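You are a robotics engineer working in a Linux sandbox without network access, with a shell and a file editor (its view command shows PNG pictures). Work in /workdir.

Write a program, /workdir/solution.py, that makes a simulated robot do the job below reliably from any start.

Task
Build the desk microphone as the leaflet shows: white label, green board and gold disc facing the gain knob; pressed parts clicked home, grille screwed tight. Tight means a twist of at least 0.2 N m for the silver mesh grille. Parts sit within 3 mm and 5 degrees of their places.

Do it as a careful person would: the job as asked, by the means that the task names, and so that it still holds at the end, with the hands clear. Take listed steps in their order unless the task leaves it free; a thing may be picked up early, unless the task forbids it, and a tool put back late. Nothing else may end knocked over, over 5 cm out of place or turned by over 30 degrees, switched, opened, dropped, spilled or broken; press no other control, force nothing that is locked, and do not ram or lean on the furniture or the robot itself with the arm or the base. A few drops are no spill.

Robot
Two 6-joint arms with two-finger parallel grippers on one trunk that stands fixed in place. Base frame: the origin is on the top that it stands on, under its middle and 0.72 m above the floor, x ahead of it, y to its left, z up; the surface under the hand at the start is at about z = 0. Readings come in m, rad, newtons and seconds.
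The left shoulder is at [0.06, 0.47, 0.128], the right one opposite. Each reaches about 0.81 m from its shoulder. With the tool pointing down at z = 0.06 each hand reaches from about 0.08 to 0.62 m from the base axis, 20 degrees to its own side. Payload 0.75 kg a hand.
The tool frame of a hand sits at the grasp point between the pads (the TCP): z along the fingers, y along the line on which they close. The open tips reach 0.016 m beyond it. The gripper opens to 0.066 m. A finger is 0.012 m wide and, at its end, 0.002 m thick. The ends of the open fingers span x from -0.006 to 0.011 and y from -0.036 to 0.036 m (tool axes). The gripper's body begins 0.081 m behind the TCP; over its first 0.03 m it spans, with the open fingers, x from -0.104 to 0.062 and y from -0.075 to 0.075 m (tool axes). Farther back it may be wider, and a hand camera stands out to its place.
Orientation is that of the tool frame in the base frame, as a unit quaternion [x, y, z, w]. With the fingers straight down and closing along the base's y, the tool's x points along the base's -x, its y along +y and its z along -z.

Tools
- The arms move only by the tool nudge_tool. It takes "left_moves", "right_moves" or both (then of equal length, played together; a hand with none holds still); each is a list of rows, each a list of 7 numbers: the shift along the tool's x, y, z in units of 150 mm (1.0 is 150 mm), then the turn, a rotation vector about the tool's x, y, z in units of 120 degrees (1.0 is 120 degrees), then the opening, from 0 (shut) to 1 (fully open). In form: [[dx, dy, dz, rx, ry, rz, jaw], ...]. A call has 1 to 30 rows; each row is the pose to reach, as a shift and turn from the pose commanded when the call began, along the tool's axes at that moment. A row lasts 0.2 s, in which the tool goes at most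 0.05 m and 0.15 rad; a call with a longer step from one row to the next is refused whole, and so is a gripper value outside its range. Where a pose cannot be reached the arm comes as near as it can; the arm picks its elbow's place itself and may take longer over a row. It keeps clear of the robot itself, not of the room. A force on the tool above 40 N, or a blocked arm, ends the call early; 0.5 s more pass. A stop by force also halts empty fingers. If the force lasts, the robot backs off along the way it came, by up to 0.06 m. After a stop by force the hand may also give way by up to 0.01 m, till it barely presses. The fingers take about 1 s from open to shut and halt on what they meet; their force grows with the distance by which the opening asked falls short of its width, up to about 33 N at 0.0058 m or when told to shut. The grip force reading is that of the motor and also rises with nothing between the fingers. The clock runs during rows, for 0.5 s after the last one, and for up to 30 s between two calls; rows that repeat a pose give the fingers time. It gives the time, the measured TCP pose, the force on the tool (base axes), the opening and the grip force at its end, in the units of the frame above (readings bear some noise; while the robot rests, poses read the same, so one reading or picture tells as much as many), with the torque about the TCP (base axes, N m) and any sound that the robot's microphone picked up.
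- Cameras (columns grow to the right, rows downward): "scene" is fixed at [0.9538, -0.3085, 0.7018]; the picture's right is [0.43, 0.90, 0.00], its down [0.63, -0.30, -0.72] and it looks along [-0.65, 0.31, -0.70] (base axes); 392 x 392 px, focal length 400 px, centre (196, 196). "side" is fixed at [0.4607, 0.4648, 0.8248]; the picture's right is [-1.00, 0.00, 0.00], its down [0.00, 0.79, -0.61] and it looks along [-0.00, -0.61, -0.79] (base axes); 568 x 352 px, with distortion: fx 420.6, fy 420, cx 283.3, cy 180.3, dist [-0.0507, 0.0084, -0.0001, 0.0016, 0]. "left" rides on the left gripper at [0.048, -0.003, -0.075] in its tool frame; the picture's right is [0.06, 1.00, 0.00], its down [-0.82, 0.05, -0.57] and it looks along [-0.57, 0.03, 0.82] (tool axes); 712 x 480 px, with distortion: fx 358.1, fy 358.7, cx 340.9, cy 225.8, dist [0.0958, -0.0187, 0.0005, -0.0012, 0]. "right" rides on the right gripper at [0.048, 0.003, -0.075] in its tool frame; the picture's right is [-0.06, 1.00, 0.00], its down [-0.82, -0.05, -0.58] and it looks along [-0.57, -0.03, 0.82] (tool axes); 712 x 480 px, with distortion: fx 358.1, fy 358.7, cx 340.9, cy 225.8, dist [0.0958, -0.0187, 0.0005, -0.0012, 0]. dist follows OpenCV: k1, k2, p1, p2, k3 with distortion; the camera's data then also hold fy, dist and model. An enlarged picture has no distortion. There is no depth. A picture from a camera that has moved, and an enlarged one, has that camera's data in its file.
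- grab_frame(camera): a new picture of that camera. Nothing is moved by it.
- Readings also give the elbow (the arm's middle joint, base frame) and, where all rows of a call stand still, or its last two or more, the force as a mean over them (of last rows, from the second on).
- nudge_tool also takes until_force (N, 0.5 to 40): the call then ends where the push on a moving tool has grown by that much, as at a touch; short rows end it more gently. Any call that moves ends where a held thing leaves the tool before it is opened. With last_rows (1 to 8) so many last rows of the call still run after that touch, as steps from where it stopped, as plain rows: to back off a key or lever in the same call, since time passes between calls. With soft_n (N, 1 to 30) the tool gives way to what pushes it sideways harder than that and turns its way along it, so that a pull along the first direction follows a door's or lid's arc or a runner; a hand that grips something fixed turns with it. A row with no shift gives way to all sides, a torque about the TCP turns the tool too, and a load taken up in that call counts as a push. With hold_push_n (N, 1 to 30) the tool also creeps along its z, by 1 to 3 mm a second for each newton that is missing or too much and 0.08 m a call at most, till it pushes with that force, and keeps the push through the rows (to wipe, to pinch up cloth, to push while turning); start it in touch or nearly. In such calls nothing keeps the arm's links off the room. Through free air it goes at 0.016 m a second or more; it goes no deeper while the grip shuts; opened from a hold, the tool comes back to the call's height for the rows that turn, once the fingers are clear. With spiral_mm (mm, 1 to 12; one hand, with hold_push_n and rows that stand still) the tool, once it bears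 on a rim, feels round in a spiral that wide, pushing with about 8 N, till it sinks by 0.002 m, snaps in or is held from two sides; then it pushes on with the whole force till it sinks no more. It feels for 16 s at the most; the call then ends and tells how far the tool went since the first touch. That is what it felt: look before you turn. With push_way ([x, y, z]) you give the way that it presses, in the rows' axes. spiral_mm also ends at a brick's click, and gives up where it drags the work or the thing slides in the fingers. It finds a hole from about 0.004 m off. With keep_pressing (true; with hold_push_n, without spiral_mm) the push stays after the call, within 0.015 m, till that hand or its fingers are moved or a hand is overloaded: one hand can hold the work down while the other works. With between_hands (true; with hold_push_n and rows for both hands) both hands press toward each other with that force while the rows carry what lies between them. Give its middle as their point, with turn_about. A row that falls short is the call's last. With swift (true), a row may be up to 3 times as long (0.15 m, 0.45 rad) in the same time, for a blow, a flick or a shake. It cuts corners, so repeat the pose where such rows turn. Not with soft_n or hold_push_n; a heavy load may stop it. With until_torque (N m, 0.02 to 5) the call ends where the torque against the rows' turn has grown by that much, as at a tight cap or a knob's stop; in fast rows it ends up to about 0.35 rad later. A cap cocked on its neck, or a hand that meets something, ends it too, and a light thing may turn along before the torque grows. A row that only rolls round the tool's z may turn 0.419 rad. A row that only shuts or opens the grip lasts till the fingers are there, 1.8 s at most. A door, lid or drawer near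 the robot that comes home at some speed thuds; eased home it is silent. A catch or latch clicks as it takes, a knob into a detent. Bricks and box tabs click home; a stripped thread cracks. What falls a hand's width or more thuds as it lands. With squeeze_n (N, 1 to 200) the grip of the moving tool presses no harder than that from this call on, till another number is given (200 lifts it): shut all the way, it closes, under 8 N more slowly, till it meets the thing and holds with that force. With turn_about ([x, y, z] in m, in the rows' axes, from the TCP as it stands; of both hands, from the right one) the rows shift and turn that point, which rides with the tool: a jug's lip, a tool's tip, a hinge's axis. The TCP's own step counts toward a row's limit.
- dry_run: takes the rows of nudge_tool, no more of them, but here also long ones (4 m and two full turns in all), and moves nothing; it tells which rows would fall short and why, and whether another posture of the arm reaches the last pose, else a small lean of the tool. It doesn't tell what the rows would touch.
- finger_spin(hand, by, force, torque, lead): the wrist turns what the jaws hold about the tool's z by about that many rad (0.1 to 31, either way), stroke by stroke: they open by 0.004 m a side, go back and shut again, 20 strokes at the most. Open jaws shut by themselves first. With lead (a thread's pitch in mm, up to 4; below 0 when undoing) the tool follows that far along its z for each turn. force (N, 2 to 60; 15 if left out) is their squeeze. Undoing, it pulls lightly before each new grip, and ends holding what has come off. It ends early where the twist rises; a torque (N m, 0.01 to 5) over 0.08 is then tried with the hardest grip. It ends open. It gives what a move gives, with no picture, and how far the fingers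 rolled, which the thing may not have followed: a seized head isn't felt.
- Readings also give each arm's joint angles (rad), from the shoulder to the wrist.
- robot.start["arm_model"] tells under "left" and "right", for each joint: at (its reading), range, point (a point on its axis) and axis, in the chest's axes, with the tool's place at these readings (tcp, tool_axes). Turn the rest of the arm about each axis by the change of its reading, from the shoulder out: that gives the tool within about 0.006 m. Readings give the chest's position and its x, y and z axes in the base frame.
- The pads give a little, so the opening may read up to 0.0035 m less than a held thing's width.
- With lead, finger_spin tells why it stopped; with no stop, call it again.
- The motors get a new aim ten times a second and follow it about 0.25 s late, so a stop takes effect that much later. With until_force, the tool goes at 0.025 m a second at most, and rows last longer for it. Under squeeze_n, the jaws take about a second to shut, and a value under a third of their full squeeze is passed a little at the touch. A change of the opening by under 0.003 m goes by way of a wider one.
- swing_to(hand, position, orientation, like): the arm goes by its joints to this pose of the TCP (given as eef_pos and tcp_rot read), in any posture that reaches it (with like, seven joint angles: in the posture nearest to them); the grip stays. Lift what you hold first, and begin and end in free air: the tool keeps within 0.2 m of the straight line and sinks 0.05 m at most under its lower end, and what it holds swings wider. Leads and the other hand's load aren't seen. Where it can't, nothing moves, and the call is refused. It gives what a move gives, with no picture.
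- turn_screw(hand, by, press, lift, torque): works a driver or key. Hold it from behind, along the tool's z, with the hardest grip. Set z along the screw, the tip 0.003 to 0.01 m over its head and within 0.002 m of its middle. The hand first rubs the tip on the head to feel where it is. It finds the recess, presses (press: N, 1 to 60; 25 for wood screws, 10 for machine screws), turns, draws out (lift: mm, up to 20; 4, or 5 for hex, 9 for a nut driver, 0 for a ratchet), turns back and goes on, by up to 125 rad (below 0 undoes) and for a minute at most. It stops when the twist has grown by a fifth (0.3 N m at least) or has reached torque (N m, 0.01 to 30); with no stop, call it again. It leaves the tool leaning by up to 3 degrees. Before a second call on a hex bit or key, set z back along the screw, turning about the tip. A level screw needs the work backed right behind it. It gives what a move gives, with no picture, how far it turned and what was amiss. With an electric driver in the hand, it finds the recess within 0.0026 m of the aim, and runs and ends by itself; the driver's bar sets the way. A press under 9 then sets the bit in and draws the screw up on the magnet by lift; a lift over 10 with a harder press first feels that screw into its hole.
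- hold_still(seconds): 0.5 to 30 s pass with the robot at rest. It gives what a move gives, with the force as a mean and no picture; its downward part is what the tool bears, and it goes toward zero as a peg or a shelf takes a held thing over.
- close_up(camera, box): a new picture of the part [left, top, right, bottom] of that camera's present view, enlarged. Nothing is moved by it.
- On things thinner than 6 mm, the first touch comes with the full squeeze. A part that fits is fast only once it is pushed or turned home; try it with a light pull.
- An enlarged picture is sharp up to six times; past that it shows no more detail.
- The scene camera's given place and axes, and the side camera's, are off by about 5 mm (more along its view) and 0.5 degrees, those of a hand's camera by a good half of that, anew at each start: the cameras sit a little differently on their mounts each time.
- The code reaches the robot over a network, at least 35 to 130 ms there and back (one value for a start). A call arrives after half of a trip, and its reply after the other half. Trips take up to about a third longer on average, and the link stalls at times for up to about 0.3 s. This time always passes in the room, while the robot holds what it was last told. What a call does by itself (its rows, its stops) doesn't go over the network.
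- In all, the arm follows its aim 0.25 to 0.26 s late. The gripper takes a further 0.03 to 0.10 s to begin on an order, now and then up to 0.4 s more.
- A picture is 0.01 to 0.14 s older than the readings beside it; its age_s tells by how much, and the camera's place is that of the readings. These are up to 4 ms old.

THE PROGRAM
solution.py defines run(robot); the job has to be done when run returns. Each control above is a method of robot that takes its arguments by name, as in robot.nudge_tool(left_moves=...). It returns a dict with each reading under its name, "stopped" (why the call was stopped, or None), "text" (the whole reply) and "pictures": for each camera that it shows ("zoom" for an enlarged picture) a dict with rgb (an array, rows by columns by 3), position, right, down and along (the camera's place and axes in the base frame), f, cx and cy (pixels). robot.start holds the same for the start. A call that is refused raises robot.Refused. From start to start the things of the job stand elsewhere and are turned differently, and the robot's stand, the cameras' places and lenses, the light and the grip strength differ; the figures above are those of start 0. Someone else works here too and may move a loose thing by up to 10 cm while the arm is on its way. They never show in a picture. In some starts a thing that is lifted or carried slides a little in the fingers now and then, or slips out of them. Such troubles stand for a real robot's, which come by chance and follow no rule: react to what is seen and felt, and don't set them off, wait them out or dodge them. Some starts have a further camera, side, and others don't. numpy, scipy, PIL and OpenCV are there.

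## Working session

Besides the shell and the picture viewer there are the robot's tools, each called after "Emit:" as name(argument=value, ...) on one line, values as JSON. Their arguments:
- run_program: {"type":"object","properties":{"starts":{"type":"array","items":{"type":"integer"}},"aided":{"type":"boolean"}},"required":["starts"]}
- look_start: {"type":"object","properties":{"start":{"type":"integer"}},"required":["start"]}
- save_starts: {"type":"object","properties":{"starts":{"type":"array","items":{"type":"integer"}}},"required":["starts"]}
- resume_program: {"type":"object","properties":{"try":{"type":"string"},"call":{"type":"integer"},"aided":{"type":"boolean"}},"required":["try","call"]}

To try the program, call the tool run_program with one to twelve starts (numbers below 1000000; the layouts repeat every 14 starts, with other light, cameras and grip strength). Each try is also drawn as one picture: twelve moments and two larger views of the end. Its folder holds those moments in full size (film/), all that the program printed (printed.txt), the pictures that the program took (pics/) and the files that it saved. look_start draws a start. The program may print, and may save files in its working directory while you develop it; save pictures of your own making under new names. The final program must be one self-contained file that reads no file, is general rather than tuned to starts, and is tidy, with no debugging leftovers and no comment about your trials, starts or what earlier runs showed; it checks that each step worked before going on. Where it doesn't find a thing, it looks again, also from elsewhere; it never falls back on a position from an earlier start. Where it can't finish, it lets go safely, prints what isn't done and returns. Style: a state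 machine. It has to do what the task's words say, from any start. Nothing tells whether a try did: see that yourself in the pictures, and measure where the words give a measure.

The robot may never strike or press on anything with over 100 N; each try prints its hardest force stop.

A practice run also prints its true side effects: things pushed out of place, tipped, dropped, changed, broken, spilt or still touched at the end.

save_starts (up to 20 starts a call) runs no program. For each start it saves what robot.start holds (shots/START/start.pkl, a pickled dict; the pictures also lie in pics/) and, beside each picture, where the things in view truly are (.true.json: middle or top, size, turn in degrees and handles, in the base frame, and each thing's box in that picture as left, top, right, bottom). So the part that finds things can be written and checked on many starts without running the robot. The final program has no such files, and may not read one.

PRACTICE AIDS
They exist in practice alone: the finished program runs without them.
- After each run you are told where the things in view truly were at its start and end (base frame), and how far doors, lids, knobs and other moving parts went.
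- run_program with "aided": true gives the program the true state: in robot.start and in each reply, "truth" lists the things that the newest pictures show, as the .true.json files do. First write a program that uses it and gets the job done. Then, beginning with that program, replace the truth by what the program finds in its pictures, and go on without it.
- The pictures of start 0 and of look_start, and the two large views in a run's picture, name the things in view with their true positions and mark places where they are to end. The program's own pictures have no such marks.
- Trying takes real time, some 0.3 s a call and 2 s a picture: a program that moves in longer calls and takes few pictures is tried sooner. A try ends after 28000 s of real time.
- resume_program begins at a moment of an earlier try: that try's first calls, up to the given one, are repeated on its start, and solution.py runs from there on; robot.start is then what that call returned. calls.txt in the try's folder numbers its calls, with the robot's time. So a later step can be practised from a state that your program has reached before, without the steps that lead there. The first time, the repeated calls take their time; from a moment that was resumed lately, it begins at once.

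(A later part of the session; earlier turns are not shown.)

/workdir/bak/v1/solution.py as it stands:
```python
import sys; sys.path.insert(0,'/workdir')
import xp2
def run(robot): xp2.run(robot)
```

```bash
cd /workdir && wc -l *.py | tail -50 && cat solution.py && cat devrun.py
```

```text
17:50 fixes: slide search (find_slid), put_back state, release opening; build.py -> final.py. running 6 aided next
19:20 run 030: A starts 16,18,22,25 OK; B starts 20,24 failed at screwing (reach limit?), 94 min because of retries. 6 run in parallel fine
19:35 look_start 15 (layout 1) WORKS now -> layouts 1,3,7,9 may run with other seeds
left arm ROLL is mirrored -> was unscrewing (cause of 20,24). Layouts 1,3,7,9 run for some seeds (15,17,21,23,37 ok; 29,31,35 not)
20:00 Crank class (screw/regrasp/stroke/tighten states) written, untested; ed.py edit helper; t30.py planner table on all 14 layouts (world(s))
    12 data.py
    74 dev.py
    78 devrun.py
    38 df2.py
    41 dimfit.py
     8 ed.py
  1734 final.py
   487 job.py
    13 mont.py
    47 parts.py
   155 search.py
    57 shapes_dev.py
     3 solution.py
    18 stats.py
     7 sv.py
    20 t1.py
    12 t10.py
    27 t11.py
    17 t12.py
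     8 t13.py
     5 t14.py
    11 t15.py
    10 t16.py
    18 t17.py
    14 t18.py
    11 t19.py
    46 t2.py
    13 t20.py
    10 t21.py
     6 t22.py
    10 t23.py
    36 t24.py
     7 t25.py
     7 t26.py
     8 t27.py
    16 t28.py
    12 t29.py
    13 t3.py
    25 t30.py
     9 t31.py
    27 t4.py
    45 t5.py
     6 t6.py
    20 t7.py
    27 t8.py
    11 t9.py
   414 vision.py
   139 xp.py
    24 xp2.py
  4551 total
import sys; sys.path.insert(0,'/workdir')
import devrun
def run(robot): devrun.run(robot,'030_start20/st/0340.pkl',until=380)
"""dev wrapper: logs states, fits and truth; pickles the job at each state for resuming"""
import job as J, bench as B, arm as A, pickle, sys, time, traceback, os, re
from job import *
from dev import NAMES, truthd
from shapes_dev import draw
np.set_printoptions(linewidth=200,suppress=True,precision=3)
U=np.array([MM,MM,MM,DEG,DEG,DEG])
def fmt(s): return ' '.join('%.1f'%v for v in s/U)
G=dict(n=0,truth={},k=0,t=0,job=None)
LOG=None
def log(*a): print(*a,file=LOG,flush=True)
class Spy:
    def __init__(s,robot): s.robot=robot; s.start=robot.start; s.Refused=robot.Refused; s.note(robot.start)
    def note(s,r):
        for n,t in truthd(r.get('truth') or []).items():
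            o=G['truth'].get(n); G['truth'][n]=t
            if o and 'tilt' in t and 'shirt' not in n and not G.get('trace') and (np.linalg.norm(np.subtract(o['centre'],t['centre']))>.004 or abs(o['tilt']-t['tilt'])>3):
                j=G['job']
                if not(j and j.held and j.todo and NAMES[j.name]==n): log('      TRUTH',G['n'],n,o['centre'],'->',t['centre'],'yaw',o['yaw'],t['yaw'],'tilt',t['tilt'])
    def __getattr__(s,name):
        def f(**k):
            r=getattr(s.robot,name)(**k); G['n']+=1; s.note(r); G['t']=r.get('time_s',G['t'])
            if 'left_eef_pos' in r:
                w=' | '.join(l for l in r['text'].split('\n') if not re.match(r'(left|right|chest|time)[_ ]',l))
                if w.strip() or r['stopped']: log('      SAID',G['n'],w[:300])
            if G.get('trace') and 'left_eef_pos' in r and G['job'].arm:
                a=G['job'].arm; sd=a.side; t=G['truth']; g=t.get(NAMES['grille'],{}); st=t.get(NAMES['stand'],{})
                log('   #%d rows %d'%(G['n'],len(k.get(sd+'_moves',()))),(np.array(r[sd+'_eef_pos'])*1e3).round(1),'q',np.degrees(np.array(r[sd+'_joint angles'])[a.used]).round(1),'F',r[sd+'_ft_force'],'M',r[sd+'_moment'],'w%.1f'%(r[sd+'_grip_width']*1e3),'g',g.get('centre'),g.get('yaw'),g.get('tilt'),'s',st.get('yaw'),st.get('tilt'))
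            if G['n']>=G.get('until',1e9): raise KeyError('enough')
            return r
        return f
real_locate=J.locate
def spy_locate(pic,body,T,cov,*a):
    f=real_locate(pic,body,T,cov,*a); who=sys._getframe(1).f_code.co_name; G['k']+=1
    log('    %d %s s%.2f n%d d %s'%(G['n'],who,f.support,f.count,fmt(step_between(T,f.T))))
    if G.get('dump',1):
        cv2.imwrite('o/%04d_%d_%s.jpg'%(G['n'],G['k'],who),draw(pic,[(body,f.T,(0,255,0))])[::-1,::-1,::-1],[1,88])
        pickle.dump(dict(png=cv2.imencode('.jpg',pic.rgb,[1,97])[1],camera=pic.camera,f=pic.f,centre=pic.centre,screen=pic.screen,body=body,T=T,cov=cov,fit=f.T),open('o/%04d_%d_%s.pkl'%(G['n'],G['k'],who),'wb'))
    return f
J.locate=B.locate=A.locate=spy_locate
real_measure=Job.measure
def measure(s):
    g=real_measure(s); M=inverse(s.seat.T)@s.arm.tool@s.held.T; rel=step_between(np.eye(4),M)
    if not s.part.keyed: rel[3:]=np.cross(UP,M[:3,2])
    t=G['truth'].get(NAMES[s.name]); st=G['truth'].get(NAMES['stand']); tr=''
    if t and st: tr='true z %.0f xy %s tilt %s'%((t['foot_top_z'][0]-.007-s.part.seat[2,3])/MM,(carry(inverse(upright(st['centre'],st['yaw']*DEG)),t['centre'])-s.part.seat[:3,3])[:2].__truediv__(MM).round(0),t['tilt'])
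    log('  REL',fmt(rel),'c%d'%s.catches,'F',s.arm.force.round(0),'w',s.arm.width,tr); return g
Job.measure=measure
real_refit=Job.refit_held
def refit(s,*a):
    b=s.slid(); p=real_refit(s,*a)
    if abs(s.slid()-b)>2*MM: log('  SLID %s %.1f -> %.1f lean %.1f'%(s.name,b/MM,s.slid()/MM,lean_of(s.grip@s.held.T)/DEG))
    return p
Job.refit_held=refit
def wrap_state(name):
    f=getattr(Job,name)
    def g(s):
        if sys._getframe(1).f_code.co_name=='run':
            st=G['truth'].get(NAMES['stand'],{}); log('%d t%.0f STATE %s %s %s'%(G['n'],G['t'],name,s.todo[:1],s.arm and s.arm.side),*([st.get('centre'),st.get('yaw')] if name=='choose' else [])); r=s.rig.robot; s.rig.robot=None
            if name in('choose','carry','align','screw','grasp','recover','inspect','press'): pickle.dump((s,name,{k:v for k,v in G.items() if k!='job'}),open('st/%04d.pkl'%G['n'],'wb'))
            s.rig.robot=r
        G['trace']=name in('regrasp','stroke','tighten')
        try: return f(s)
        except Exception as e: log('  SETBACK',e); raise
    g.__name__=name; setattr(Job,name,g)
for n in 'search choose approach grasp carry align enter press release inspect regrip screw regrasp stroke tighten advance put_back recover give_up finish'.split(): wrap_state(n)
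def run(robot,resume=None,**opt):
    global LOG
    LOG=open('log.txt','w'); os.makedirs('o',exist_ok=True); os.makedirs('st',exist_ok=True); t0=time.time()
    if resume:
        job,state,g=pickle.load(open('/workdir/runs/'+resume,'rb')); G.update(g); job.rig.robot=Spy(robot)
    else:
        job,state=Job(Spy(robot)),'search'
        job.rig.lenses={c:dict(p,rgb=np.zeros(p['rgb'].shape[:2],np.bool_)) for c,p in job.rig.lenses.items()}
    G['job']=job; G.update(opt)
    try: job.run(getattr(job,state))
    except Exception: log(traceback.format_exc()); print(traceback.format_exc()[-600:])
    print('calls',G['n'],'sim %.0f real %.0f'%(G['t'],time.time()-t0))
```

```bash
cd /workdir && cat job.py
```

```text
from bench import *


# ---------------------------------------------------------------- the job

SETBACKS_PER_PART = 8
HOVER = 7 * MM
# Offsets to try when a part catches on a rim: mm away from the camera, and degrees about its axis.
TRIALS = [(0, 0), (0, 0), (1.3, 2), (-1.3, -2), (1.3, -2), (-1.3, 2)]
TIGHT_READING = 0.42  # N m; the wrist's own friction is part of the reading


def sound(fit, support=0.3, count=30):
    return fit.support > support and fit.count > count


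class Job:
    """A state machine. Each state is a method that returns the next one, or raises a Setback."""

    def __init__(self, robot):
        self.rig = Rig(robot)
        self.bench = Bench(self.rig)
        self.todo, self.setbacks = list(STEPS), 0
        self.arm = self.grip = self.origin = self.crank = None
        self.seen = self.held = self.seat = None  # fits: the loose part, the part in the tool's frame, its seat
        self.gates, self.catches, self.left_at, self.turned = [], 0, 0.0, 0.0

    def run(self, state):
        while state:
            try:
                state = state()
            except (Setback, self.rig.robot.Refused) as trouble:
                print(f"Setback: {trouble}")
                self.setbacks += 1
                remedy = getattr(trouble, "remedy", None) or self.recover
                endings = [remedy] * SETBACKS_PER_PART + [self.give_up, self.give_up, self.finish, self.finish, self.report]
                state = endings[self.setbacks - 1]

    @property
    def name(self):
        return self.todo[0]

    @property
    def part(self):
        return KIT[self.name]

    @property
    def step(self):
        return STEPS[self.name]

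    @property
    def foot(self):
        return self.held.T[:3, 3]

    # ------------------------------------------------------------ seeing

    def look(self, points, cov):
        """A picture from the working hand that takes in the points, with room for their doubt."""
        picture = self.rig.look(self.arm.side, points, 5 * MM + 2.5 * np.sqrt(np.diag(cov)[:3].max()))
        if self.held:
            picture.screen += shifted(self.part.body, self.arm.tool @ self.held.T)
        return picture

    def discover(self, name, frame=np.eye(4), without=None):
        """Sights a thing at its place, and corrects that place and the arm's error. Gives the fit of a frame on the thing."""
        body, T = shifted(self.bench.body(name, without), inverse(frame)), self.bench.places[name] @ frame
        for unsure in (4 * MM, 20 * MM):
            sigmas = [unsure, unsure, 0.2 * MM, 0, 0, unsure / 0.1]
            cov = self.arm.sight_doubt(T[:3, 3]) + np.diag(np.square(sigmas))
            picture = self.look(corners(shifted(body, T)), cov)
            picture.screen += shifted(KIT[without].body, T) if without else []
            fit = locate(picture, body, T, cov)
            if sound(fit, count=80):
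                fit.T = self.arm.learn(fit.T, T, sigmas[:5] + [sigmas[5] if KIT[name].keyed else 9])
                self.bench.settle(name, fit.T @ inverse(frame))
                return fit
        del self.bench.places[name]
        self.arm.error_cov = self.arm.error_cov + FIRST_ERROR / 4
        raise Setback(f"the {KIT[name].title} isn't where it was")

    def follow_up(self, body, fit):
        """Sights a body anew after a short move."""
        cov = fit.cov + doubt(1.2 * MM, 0.6 * DEG)
        new = locate(self.look(corners(shifted(body, fit.T)), cov), body, fit.T, cov)
        if not sound(new, 0.28):
            raise Setback(f"the camera has lost the {self.part.title}")
        return new

    def holding(self):
        return self.held is not None and self.arm.width > 4 * MM

    def load(self):
        return corners(shifted(self.part.body, self.held.T)) if self.held else ()

    def refit_held(self, points=(), beside=()):
        """Finds how the part sits in the fingers, in a picture that also shows the points. Gives the picture."""
        arm, body = self.arm, self.part.body
        if not self.holding():
            raise Setback(f"the {self.part.title} isn't in the fingers")
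        picture = self.rig.look(arm.side, np.array([*carry(arm.tool, self.load()), *points]), 8 * MM)
        T, fingers_only = arm.tool @ self.held.T, picture.screen
        picture.screen = fingers_only + list(beside)
        lever = T[:3, 3] - carry(arm.tool, PAD)
        fit = locate(picture, body, T, doubt(0.7 * MM, 1.2 * DEG, lever))
        if fit.support < 0.8 * self.held.support:
            fit = max(fit, locate(picture, body, T, doubt(3 * MM, 6 * DEG, lever)), key=lambda option: option.support + 0.04 * (option is fit))
        if not sound(fit):
            fit = self.find_slid(T)
        self.held = Fit(inverse(arm.tool) @ fit.T, fit.cov, fit.support)
        picture.screen = fingers_only + shifted(body, fit.T)
        return picture

    def find_slid(self, T):
        """Looks for the held part anywhere from T down to where the fingers would lose it."""
        arm, body = self.arm, self.part.body
        drops = np.arange(0, self.part.height + 8 * MM - self.step.height * MM - self.slid(), 6 * MM)
        guesses = [T @ pose((0, 0, -drop)) for drop in (0, *drops)]
        picture = self.rig.look(arm.side, corners(shifted(body, T) + shifted(body, guesses[-1])), 0.015)
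        fits = [locate(picture, body, guess, doubt(2.5 * MM, 8 * DEG, guess[:3, 3] - carry(arm.tool, PAD))) for guess in guesses[1:] or guesses]
        fit = max(fits, key=lambda option: option.support)
        if sound(fit, 0.28):
            return fit
        self.held = Fit(inverse(arm.tool) @ guesses[-1], self.held.cov, 1.0)
        raise Setback(f"the camera doesn't see how the {self.part.title} sits in the fingers", self.recover if self.entered() else self.put_back)

    def measure(self):
        """Sights the held part and its seat in one picture."""
        body, cov = shifted(self.bench.body("stand"), inverse(self.part.seat)), self.seat.cov + doubt(0.6 * MM, 0.3 * DEG)
        around = carry(self.seat.T, [(x, y, z) for x in (-0.035, 0.035) for y in (-0.035, 0.035) for z in (-0.025, 0.01)])
        fit = locate(self.refit_held(around, shifted(body, self.seat.T)), body, self.seat.T, cov)
        if fit.count > 50 and fit.support < 0.15:
            raise Setback(f"the camera has lost the seat of the {self.part.title}")
        self.seat = fit if sound(fit) else Fit(self.seat.T, cov)

    def gap(self):
        """The held part's height above its seat."""
        return (inverse(self.seat.T) @ self.arm.tool @ self.held.T)[2, 3]

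    def slid(self):
        """How far the held part has slid down in the fingers."""
        return (carry(inverse(self.held.T), PAD) - carry(self.grip, PAD))[2]

    def askew(self):
        return lean_of(self.grip @ self.held.T) > 15 * DEG

    def entered(self):
        """Whether the held part is past the first rim on its way to its seat."""
        return self.seat is not None and len(self.gates) < len(self.step.gates)

    # ------------------------------------------------------------ moving

    def goal(self, gap):
        """The tool's pose that holds the part in line with its seat, that far above it."""
        shift, angle = TRIALS[self.catches]
        T = pose(shift * MM * level(heading_of(-self.arm.tool[:3, 0]))) @ self.seat.T @ pose((0, 0, gap))
        return spun(T, angle * DEG if self.part.keyed else yaw_of(inverse(T) @ self.arm.tool @ self.held.T)) @ inverse(self.held.T)

    def descend(self, goal, point, rounds=3):
        for _ in range(rounds):
            if (carry(self.arm.tool, point) - carry(goal, point))[2] > 0.7 * MM:
                self.arm.lower(point, carry(goal, point)[2])

    def close_in(self, body, grip, point, way_in):
        """Brings the open fingers round a sighted body, by way of a place that is offset in the tool's frame."""
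        def goal():
            at = carry(grip, point)
            return pose(carry(self.seen.T, at) - turn(UP * yaw_of(self.seen.T)) @ at, turn(UP * yaw_of(self.seen.T))) @ grip

        for offset in (way_in, np.zeros(3)):
            self.arm.move(self.arm.above(goal() @ pose(offset), point, HOVER))
            self.seen = self.follow_up(body, self.seen)
        self.arm.trim(goal(), point, 0.9 * MM)
        self.descend(goal(), point)
        self.seen = self.follow_up(body, self.seen)

    def take_hold(self):
        self.close_in(self.part.body, self.grip, PAD, (0, 0, -0.035))
        self.arm.set_jaw(0)
        if abs(self.arm.width - span(self.name, self.grip) + 1 * MM) > 4 * MM:
            raise Setback(f"the fingers have missed the {self.part.title}")
        self.held = Fit(inverse(self.arm.tool) @ self.seen.T, self.seen.cov, 1.0)

    def check_grip(self):
        if (self.askew() or self.slid() > 10 * MM) and not self.entered():
            raise Setback(f"the {self.part.title} has slid in the fingers", self.put_back)

    def hover(self, gap):
        return self.arm.above(self.goal(gap), self.foot, HOVER)

    def slide_to(self, gap):
        """Moves the part along its seat's axis until it hovers over that height."""
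        while not gap + 3 * MM < self.gap() < gap + HOVER + 5 * MM:
            before = self.gap()
            self.arm.move(self.hover(max(gap, before - HOVER - 0.016)), pace=6 * MM)
            self.measure()
            if before < gap + HOVER:
                break
            if self.gap() > max(before - 5 * MM, gap + HOVER + 5 * MM) or self.askew():
                raise Setback(f"the {self.part.title} doesn't slide down")

    def push_until(self, done, forces):
        for force in forces:
            if done() or self.askew():
                break
            self.arm.push(self.arm.joints_for(self.goal(self.gap()), self.arm.q), force, self.foot)
            self.measure()
        return done()

    def let_go(self, width):
        self.arm.ramp(self.arm.q, 3)
        self.arm.set_jaw(width)
        self.held = None
        self.back_off()

    def back_off(self, distance=0.035):
        T = backed(self.arm.tool, distance)
        if self.arm.posture(T)[1] < FULL_REACH - 0.025:
            self.arm.move(T, pace=8 * MM)
        else:
            self.arm.lower(np.zeros(3), T[2, 3])

    def set_down(self, goal):
        """Lowers the held part from above the goal until it is there or stands, and lets go."""
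        for _ in range(20):
            height = carry(self.arm.tool, PAD)[2]
            self.arm.lower(PAD, max(height - 6 * MM, carry(goal, PAD)[2] - 1 * MM))
            if height - carry(self.arm.tool, PAD)[2] < 1.5 * MM:
                break
        self.let_go(opening(self.name, self.grip))

    def employ(self, arm):
        """Makes this the working arm; at its first use it finds its bearings from the stand."""
        for other in self.rig.arms.values():
            if other is not arm:
                self.bench.park(other)
        self.arm = arm
        if not arm.oriented:
            stand = self.bench.places["stand"][:3, 3]
            top = corners(self.bench.body("stand"))[:, 2].max()
            view = pose(stand) @ grip_pose(max(top, 0.09), 25 * DEG, heading_of(stand - arm.shoulder))
            arm.jaw = 1.0
            self.bench.travel(arm, viewpoint(view))
            if not arm.calibrate():
                raise Setback(f"the {arm.side} camera doesn't make out its fingers")
            self.discover("stand")
            arm.oriented = True

    # ------------------------------------------------------------ states

    def search(self):
        """Looks, with the arms out of the way, for all the things whose places aren't known."""
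        for arm in self.rig.arms.values():
            self.bench.park(arm, self.load() if arm is self.arm else ())
        loose = [name for name in self.todo[bool(self.held):] if name not in self.bench.seats]
        free_arms = [arm for arm in self.rig.arms.values() if not (self.held and arm is self.arm)]
        self.bench.find([name for name in ["stand", *loose] if name not in self.bench.places], free_arms)
        for name in ("stand", self.name):
            if name in ["stand", *loose] and name not in self.bench.places:
                raise Setback(f"the {KIT[name].title} is nowhere to be seen")
        return self.choose

    def choose(self):
        if not self.todo:
            return self.finish
        if "stand" not in self.bench.places:
            return self.search
        if self.held:
            return self.carry
        if self.name in self.bench.seats:
            return self.inspect
        if self.name not in self.bench.places:
            return self.search
        arm, self.grip = self.bench.plan_grip(self.name, self.arm)
        self.employ(arm)
        return self.approach

    def approach(self):
        self.origin, self.seat = self.bench.places[self.name], None
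        self.arm.jaw = opening(self.name, self.grip) / OPEN_WIDTH
        self.bench.travel(self.arm, backed(self.origin @ self.grip, VIEW_BACK))
        self.seen = self.discover(self.name)
        if np.linalg.norm(self.seen.T[:3, 3] - self.origin[:3, 3]) > 0.015:
            raise Setback(f"the {self.part.title} has shifted", self.choose)
        return self.grasp

    def grasp(self):
        self.take_hold()
        self.origin = self.bench.places.pop(self.name)
        self.arm.move(raised(self.arm.tool, 0.03), pace=0.01)
        self.refit_held()
        return self.carry

    def carry(self):
        self.seat = None
        self.check_grip()
        overlook = self.bench.plan_overlook(self.arm, self.name, self.held.T)
        if overlook is None:
            raise Setback(f"this grip doesn't take the {self.part.title} to its seat", self.put_back)
        self.bench.travel(self.arm, overlook, self.load())
        self.refit_held()
        self.check_grip()
        self.gates, self.catches, self.rig.clicked = [gate * MM for gate in self.step.gates], 0, False
        self.seat = self.discover("stand", self.part.seat)
        self.arm.move(self.goal(self.gates[0] + LEEWAY), self.hover(self.gates[0]))
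        self.measure()
        return self.align

    def align(self):
        gate = self.gates[0]
        self.check_grip()
        self.slide_to(gate)
        for _ in range(3):
            if self.arm.aimed(self.goal(gate), self.foot, 0.9 * MM):
                break
            self.arm.trim(self.goal(gate), self.foot, 0.7 * MM)
            self.measure()
        return self.enter

    def enter(self):
        """Lowers the part past the next rim. If it catches, it is helped in only when it is well in line."""
        gate = self.gates[0]
        self.descend(self.goal(max(gate - 5 * MM, self.step.thread * MM)), self.foot, 1)
        self.measure()
        forces = (7, 11) if self.arm.aimed(self.goal(self.gap()), self.foot, 1.8 * MM) else ()
        if self.push_until(lambda: self.gap() < gate - 2.8 * MM or self.rig.clicked, forces):
            self.gates = [] if self.rig.clicked else self.gates[1:]
            return self.align if self.gates else self.press
        if self.catches + 1 == len(TRIALS) or self.askew():
            raise Setback(f"the {self.part.title} keeps catching on a rim")
        self.catches += 1
        return self.align

    def press(self):
        rest = self.step.thread * MM
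        if self.gap() > rest + HOVER + 5 * MM:
            self.slide_to(rest)
        if self.gap() > rest + 3 * MM:
            self.descend(self.goal(rest), self.foot, 1)
            self.measure()
        if self.step.clicks:
            home = self.push_until(lambda: self.rig.clicked, (11, 16, 21, 26, 30)) or (self.gap() < 1.2 * MM and not self.askew())
            self.rig.clicked = home
        else:
            self.push_until(lambda: False, (7,))
            home = self.push_until(lambda: self.gap() < rest + 2 * MM, (11, 15, 19))
        if not home:
            raise Setback(f"the {self.part.title} doesn't go home")
        return self.release

    def release(self):
        self.left_at = max(self.gap(), 0)
        self.grip = spun(np.eye(4), yaw_of(inverse(self.seat.T) @ self.arm.tool @ self.held.T)) @ self.grip
        self.bench.seats[self.name] = self.part.seat @ pose((0, 0, self.step.thread * MM))
        self.let_go(opening(self.name, self.grip))
        return self.inspect

    def sight_on_stand(self, heights):
        """Sights the part near one of these heights over its seat. Gives its pose from the seat, or None."""
        body, others = self.part.body, shifted(self.bench.body("stand", without=self.name), inverse(self.part.seat))
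        self.seat = self.discover("stand", self.part.seat, self.name)
        guesses = [pose((0, 0, height)) for height in heights]
        picture = self.rig.look(self.arm.side, corners([piece for T in guesses for piece in shifted(body, self.seat.T @ T)]), 0.03)
        fingers_only = picture.screen
        picture.screen = fingers_only + shifted(body, self.seat.T @ guesses[0])
        base = locate(picture, others, self.seat.T, doubt(1 * MM, 0.3 * DEG)).T
        picture.screen = fingers_only + shifted(others, base)
        fits = [locate(picture, body, base @ T, doubt([0.5 * MM, 0.5 * MM, 2.5 * MM], 1.5 * DEG)) for T in guesses]
        self.seen = max(fits, key=lambda fit: fit.support)
        return inverse(base) @ self.seen.T if sound(self.seen, 0.32) else None

    def inspect(self):
        """Checks that the part is down on its seat, or on its thread, and in line."""
        rest = (self.bench.seats[self.name] - self.part.seat)[2, 3]
        self.bench.travel(self.arm, viewpoint(self.bench.places["stand"] @ self.part.seat @ pose((0, 0, self.left_at)) @ self.grip))
        off = self.sight_on_stand([rest] + [height for height in (self.left_at, *self.gates) if height > rest + 2.5 * MM])
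        if off is not None:
            aside, height, lean = np.hypot(*off[:2, 3]), off[2, 3], lean_of(off)
            print(f"The {self.part.title} is {aside / MM:.1f} mm beside and {height / MM:.1f} mm above its place, and leans {lean / DEG:.1f} degrees.")
        if self.rig.clicked if self.step.clicks else off is not None and max(aside, abs(height - rest)) < 2.6 * MM and lean < 4.5 * DEG:
            if self.step.thread and not rest and height > 1 * MM:
                self.bench.seats[self.name] = self.part.seat @ pose((0, 0, height))
                raise Setback(f"the {self.part.title} is tight but not all the way down", self.screw)
            return self.screw if rest else self.advance
        if off is not None:
            raise Setback(f"the {self.part.title} isn't home", self.regrip)
        del self.bench.seats[self.name]
        raise Setback(f"the {self.part.title} isn't on the stand", self.search)

    def regrip(self):
        """Takes hold again of a part that is on the stand but not home."""
        self.take_hold()
        del self.bench.seats[self.name]
        self.measure()
        self.gates, self.catches = [gate * MM for gate in self.step.gates if gate * MM < self.gap() + 2.8 * MM], 0
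        return self.align if self.gates else self.press

    def screw(self):
        """Brings the open fingers round the part, so that they can swing about its axis."""
        frame = self.bench.seats[self.name]
        axis = self.bench.places["stand"] @ frame
        arm, grip, half = self.bench.plan_strokes(axis)
        self.employ(arm)
        arm.jaw, self.grip, self.left_at = 1.0, grip_pose(0.02, 25 * DEG, heading_of(-grip[:3, 0])), 0.0
        self.bench.travel(arm, viewpoint(axis @ self.grip))
        self.seen = self.discover("stand", frame)
        self.close_in(shifted(self.bench.body("stand"), inverse(frame)), grip, np.zeros(3), (0.04, 0, 0))
        self.crank, self.turned = Crank(arm, upright(self.seen.T[:3, 3], yaw_of(self.seen.T)), grip, half), 0.0
        return self.regrasp

    def regrasp(self):
        if self.turned > 5.5 * 360 * DEG:
            raise Setback(f"the {self.part.title} doesn't get tight")
        self.crank.unwind(self.crank.half)
        self.arm.set_jaw(0)
        if abs(self.arm.width - 2 * self.part.radius + 1 * MM) > 4 * MM:
            raise Setback(f"the fingers have missed the {self.part.title}")
        return self.stroke

    def stroke(self):
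        """Turns the part clockwise, until the twist grows or the hand has to go back."""
        start = self.crank.angle
        end = max(start - 120 * DEG, -self.crank.half)
        if start - end < 10 * DEG:
            return self.regrasp
        self.turned += start - end
        return self.stroke if self.crank.turn(start, end, until_torque=0.2) else self.tighten

    def tighten(self):
        """Turns on degree by degree, until the twist shows whether the part is tight."""
        angle, twists = self.crank.angle, []
        while len(twists) < (15 if max(twists, default=0) > 0.15 else 5) and max(twists, default=0) < TIGHT_READING:
            self.crank.turn(angle, angle - 1 * DEG, 0.4 * DEG)
            angle -= 1 * DEG
            twists.append(self.crank.twist)
        print(f"The twist reads {max(twists):.2f} N m.")
        if max(twists) < TIGHT_READING and np.median(twists[-5:]) < 0.33:
            return self.regrasp
        self.bench.seats[self.name] = self.part.seat
        self.crank.unwind(0)
        self.arm.move(self.arm.tool @ pose((0.04, 0, 0)))
        return self.inspect

    def advance(self):
        print(f"The {self.part.title} is in place.")
        self.todo, self.setbacks, self.seat = self.todo[1:], 0, None
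        return self.choose

    def put_back(self):
        """Sets the held part down where it was taken from, to grip it anew."""
        self.seat, goal = None, self.origin @ self.grip
        self.arm.move(raised(self.arm.tool, LEEWAY), pace=6 * MM)
        self.bench.travel(self.arm, raised(goal, self.slid() + 0.04), self.load())
        self.arm.move(self.arm.above(raised(goal, self.slid()), PAD, 2 * HOVER))
        self.bench.settle(self.name, self.origin)
        self.set_down(goal)
        return self.choose if self.setbacks <= SETBACKS_PER_PART else self.finish

    def recover(self):
        """Gets the hand clear, with the part if it still holds it and that isn't on the stand yet."""
        over_seat = self.held and self.seat and np.hypot(*(inverse(self.seat.T) @ self.arm.tool @ self.held.T)[:2, 3]) < 8 * MM
        if over_seat and (self.entered() or not self.holding()):
            return self.release
        if self.holding():
            self.arm.move(raised(self.arm.tool, LEEWAY), pace=6 * MM)
        elif self.arm and self.arm.jaw == 0:
            self.let_go(OPEN_WIDTH)
        elif self.arm and self.arm.tool[2, 3] < 0.24:
            self.back_off()
        return self.choose

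    def give_up(self):
        return self.put_back if self.holding() and not self.entered() else self.finish

    def finish(self):
        if self.arm and self.arm.jaw == 0:
            self.let_go(OPEN_WIDTH)
        for arm in self.rig.arms.values():
            self.bench.park(arm)
        return self.report

    def report(self):
        print("Not done: " + ", ".join(KIT[name].title for name in self.todo) if self.todo else "The microphone is built.")


def run(robot):
    job = Job(robot)
    job.run(job.search)
```

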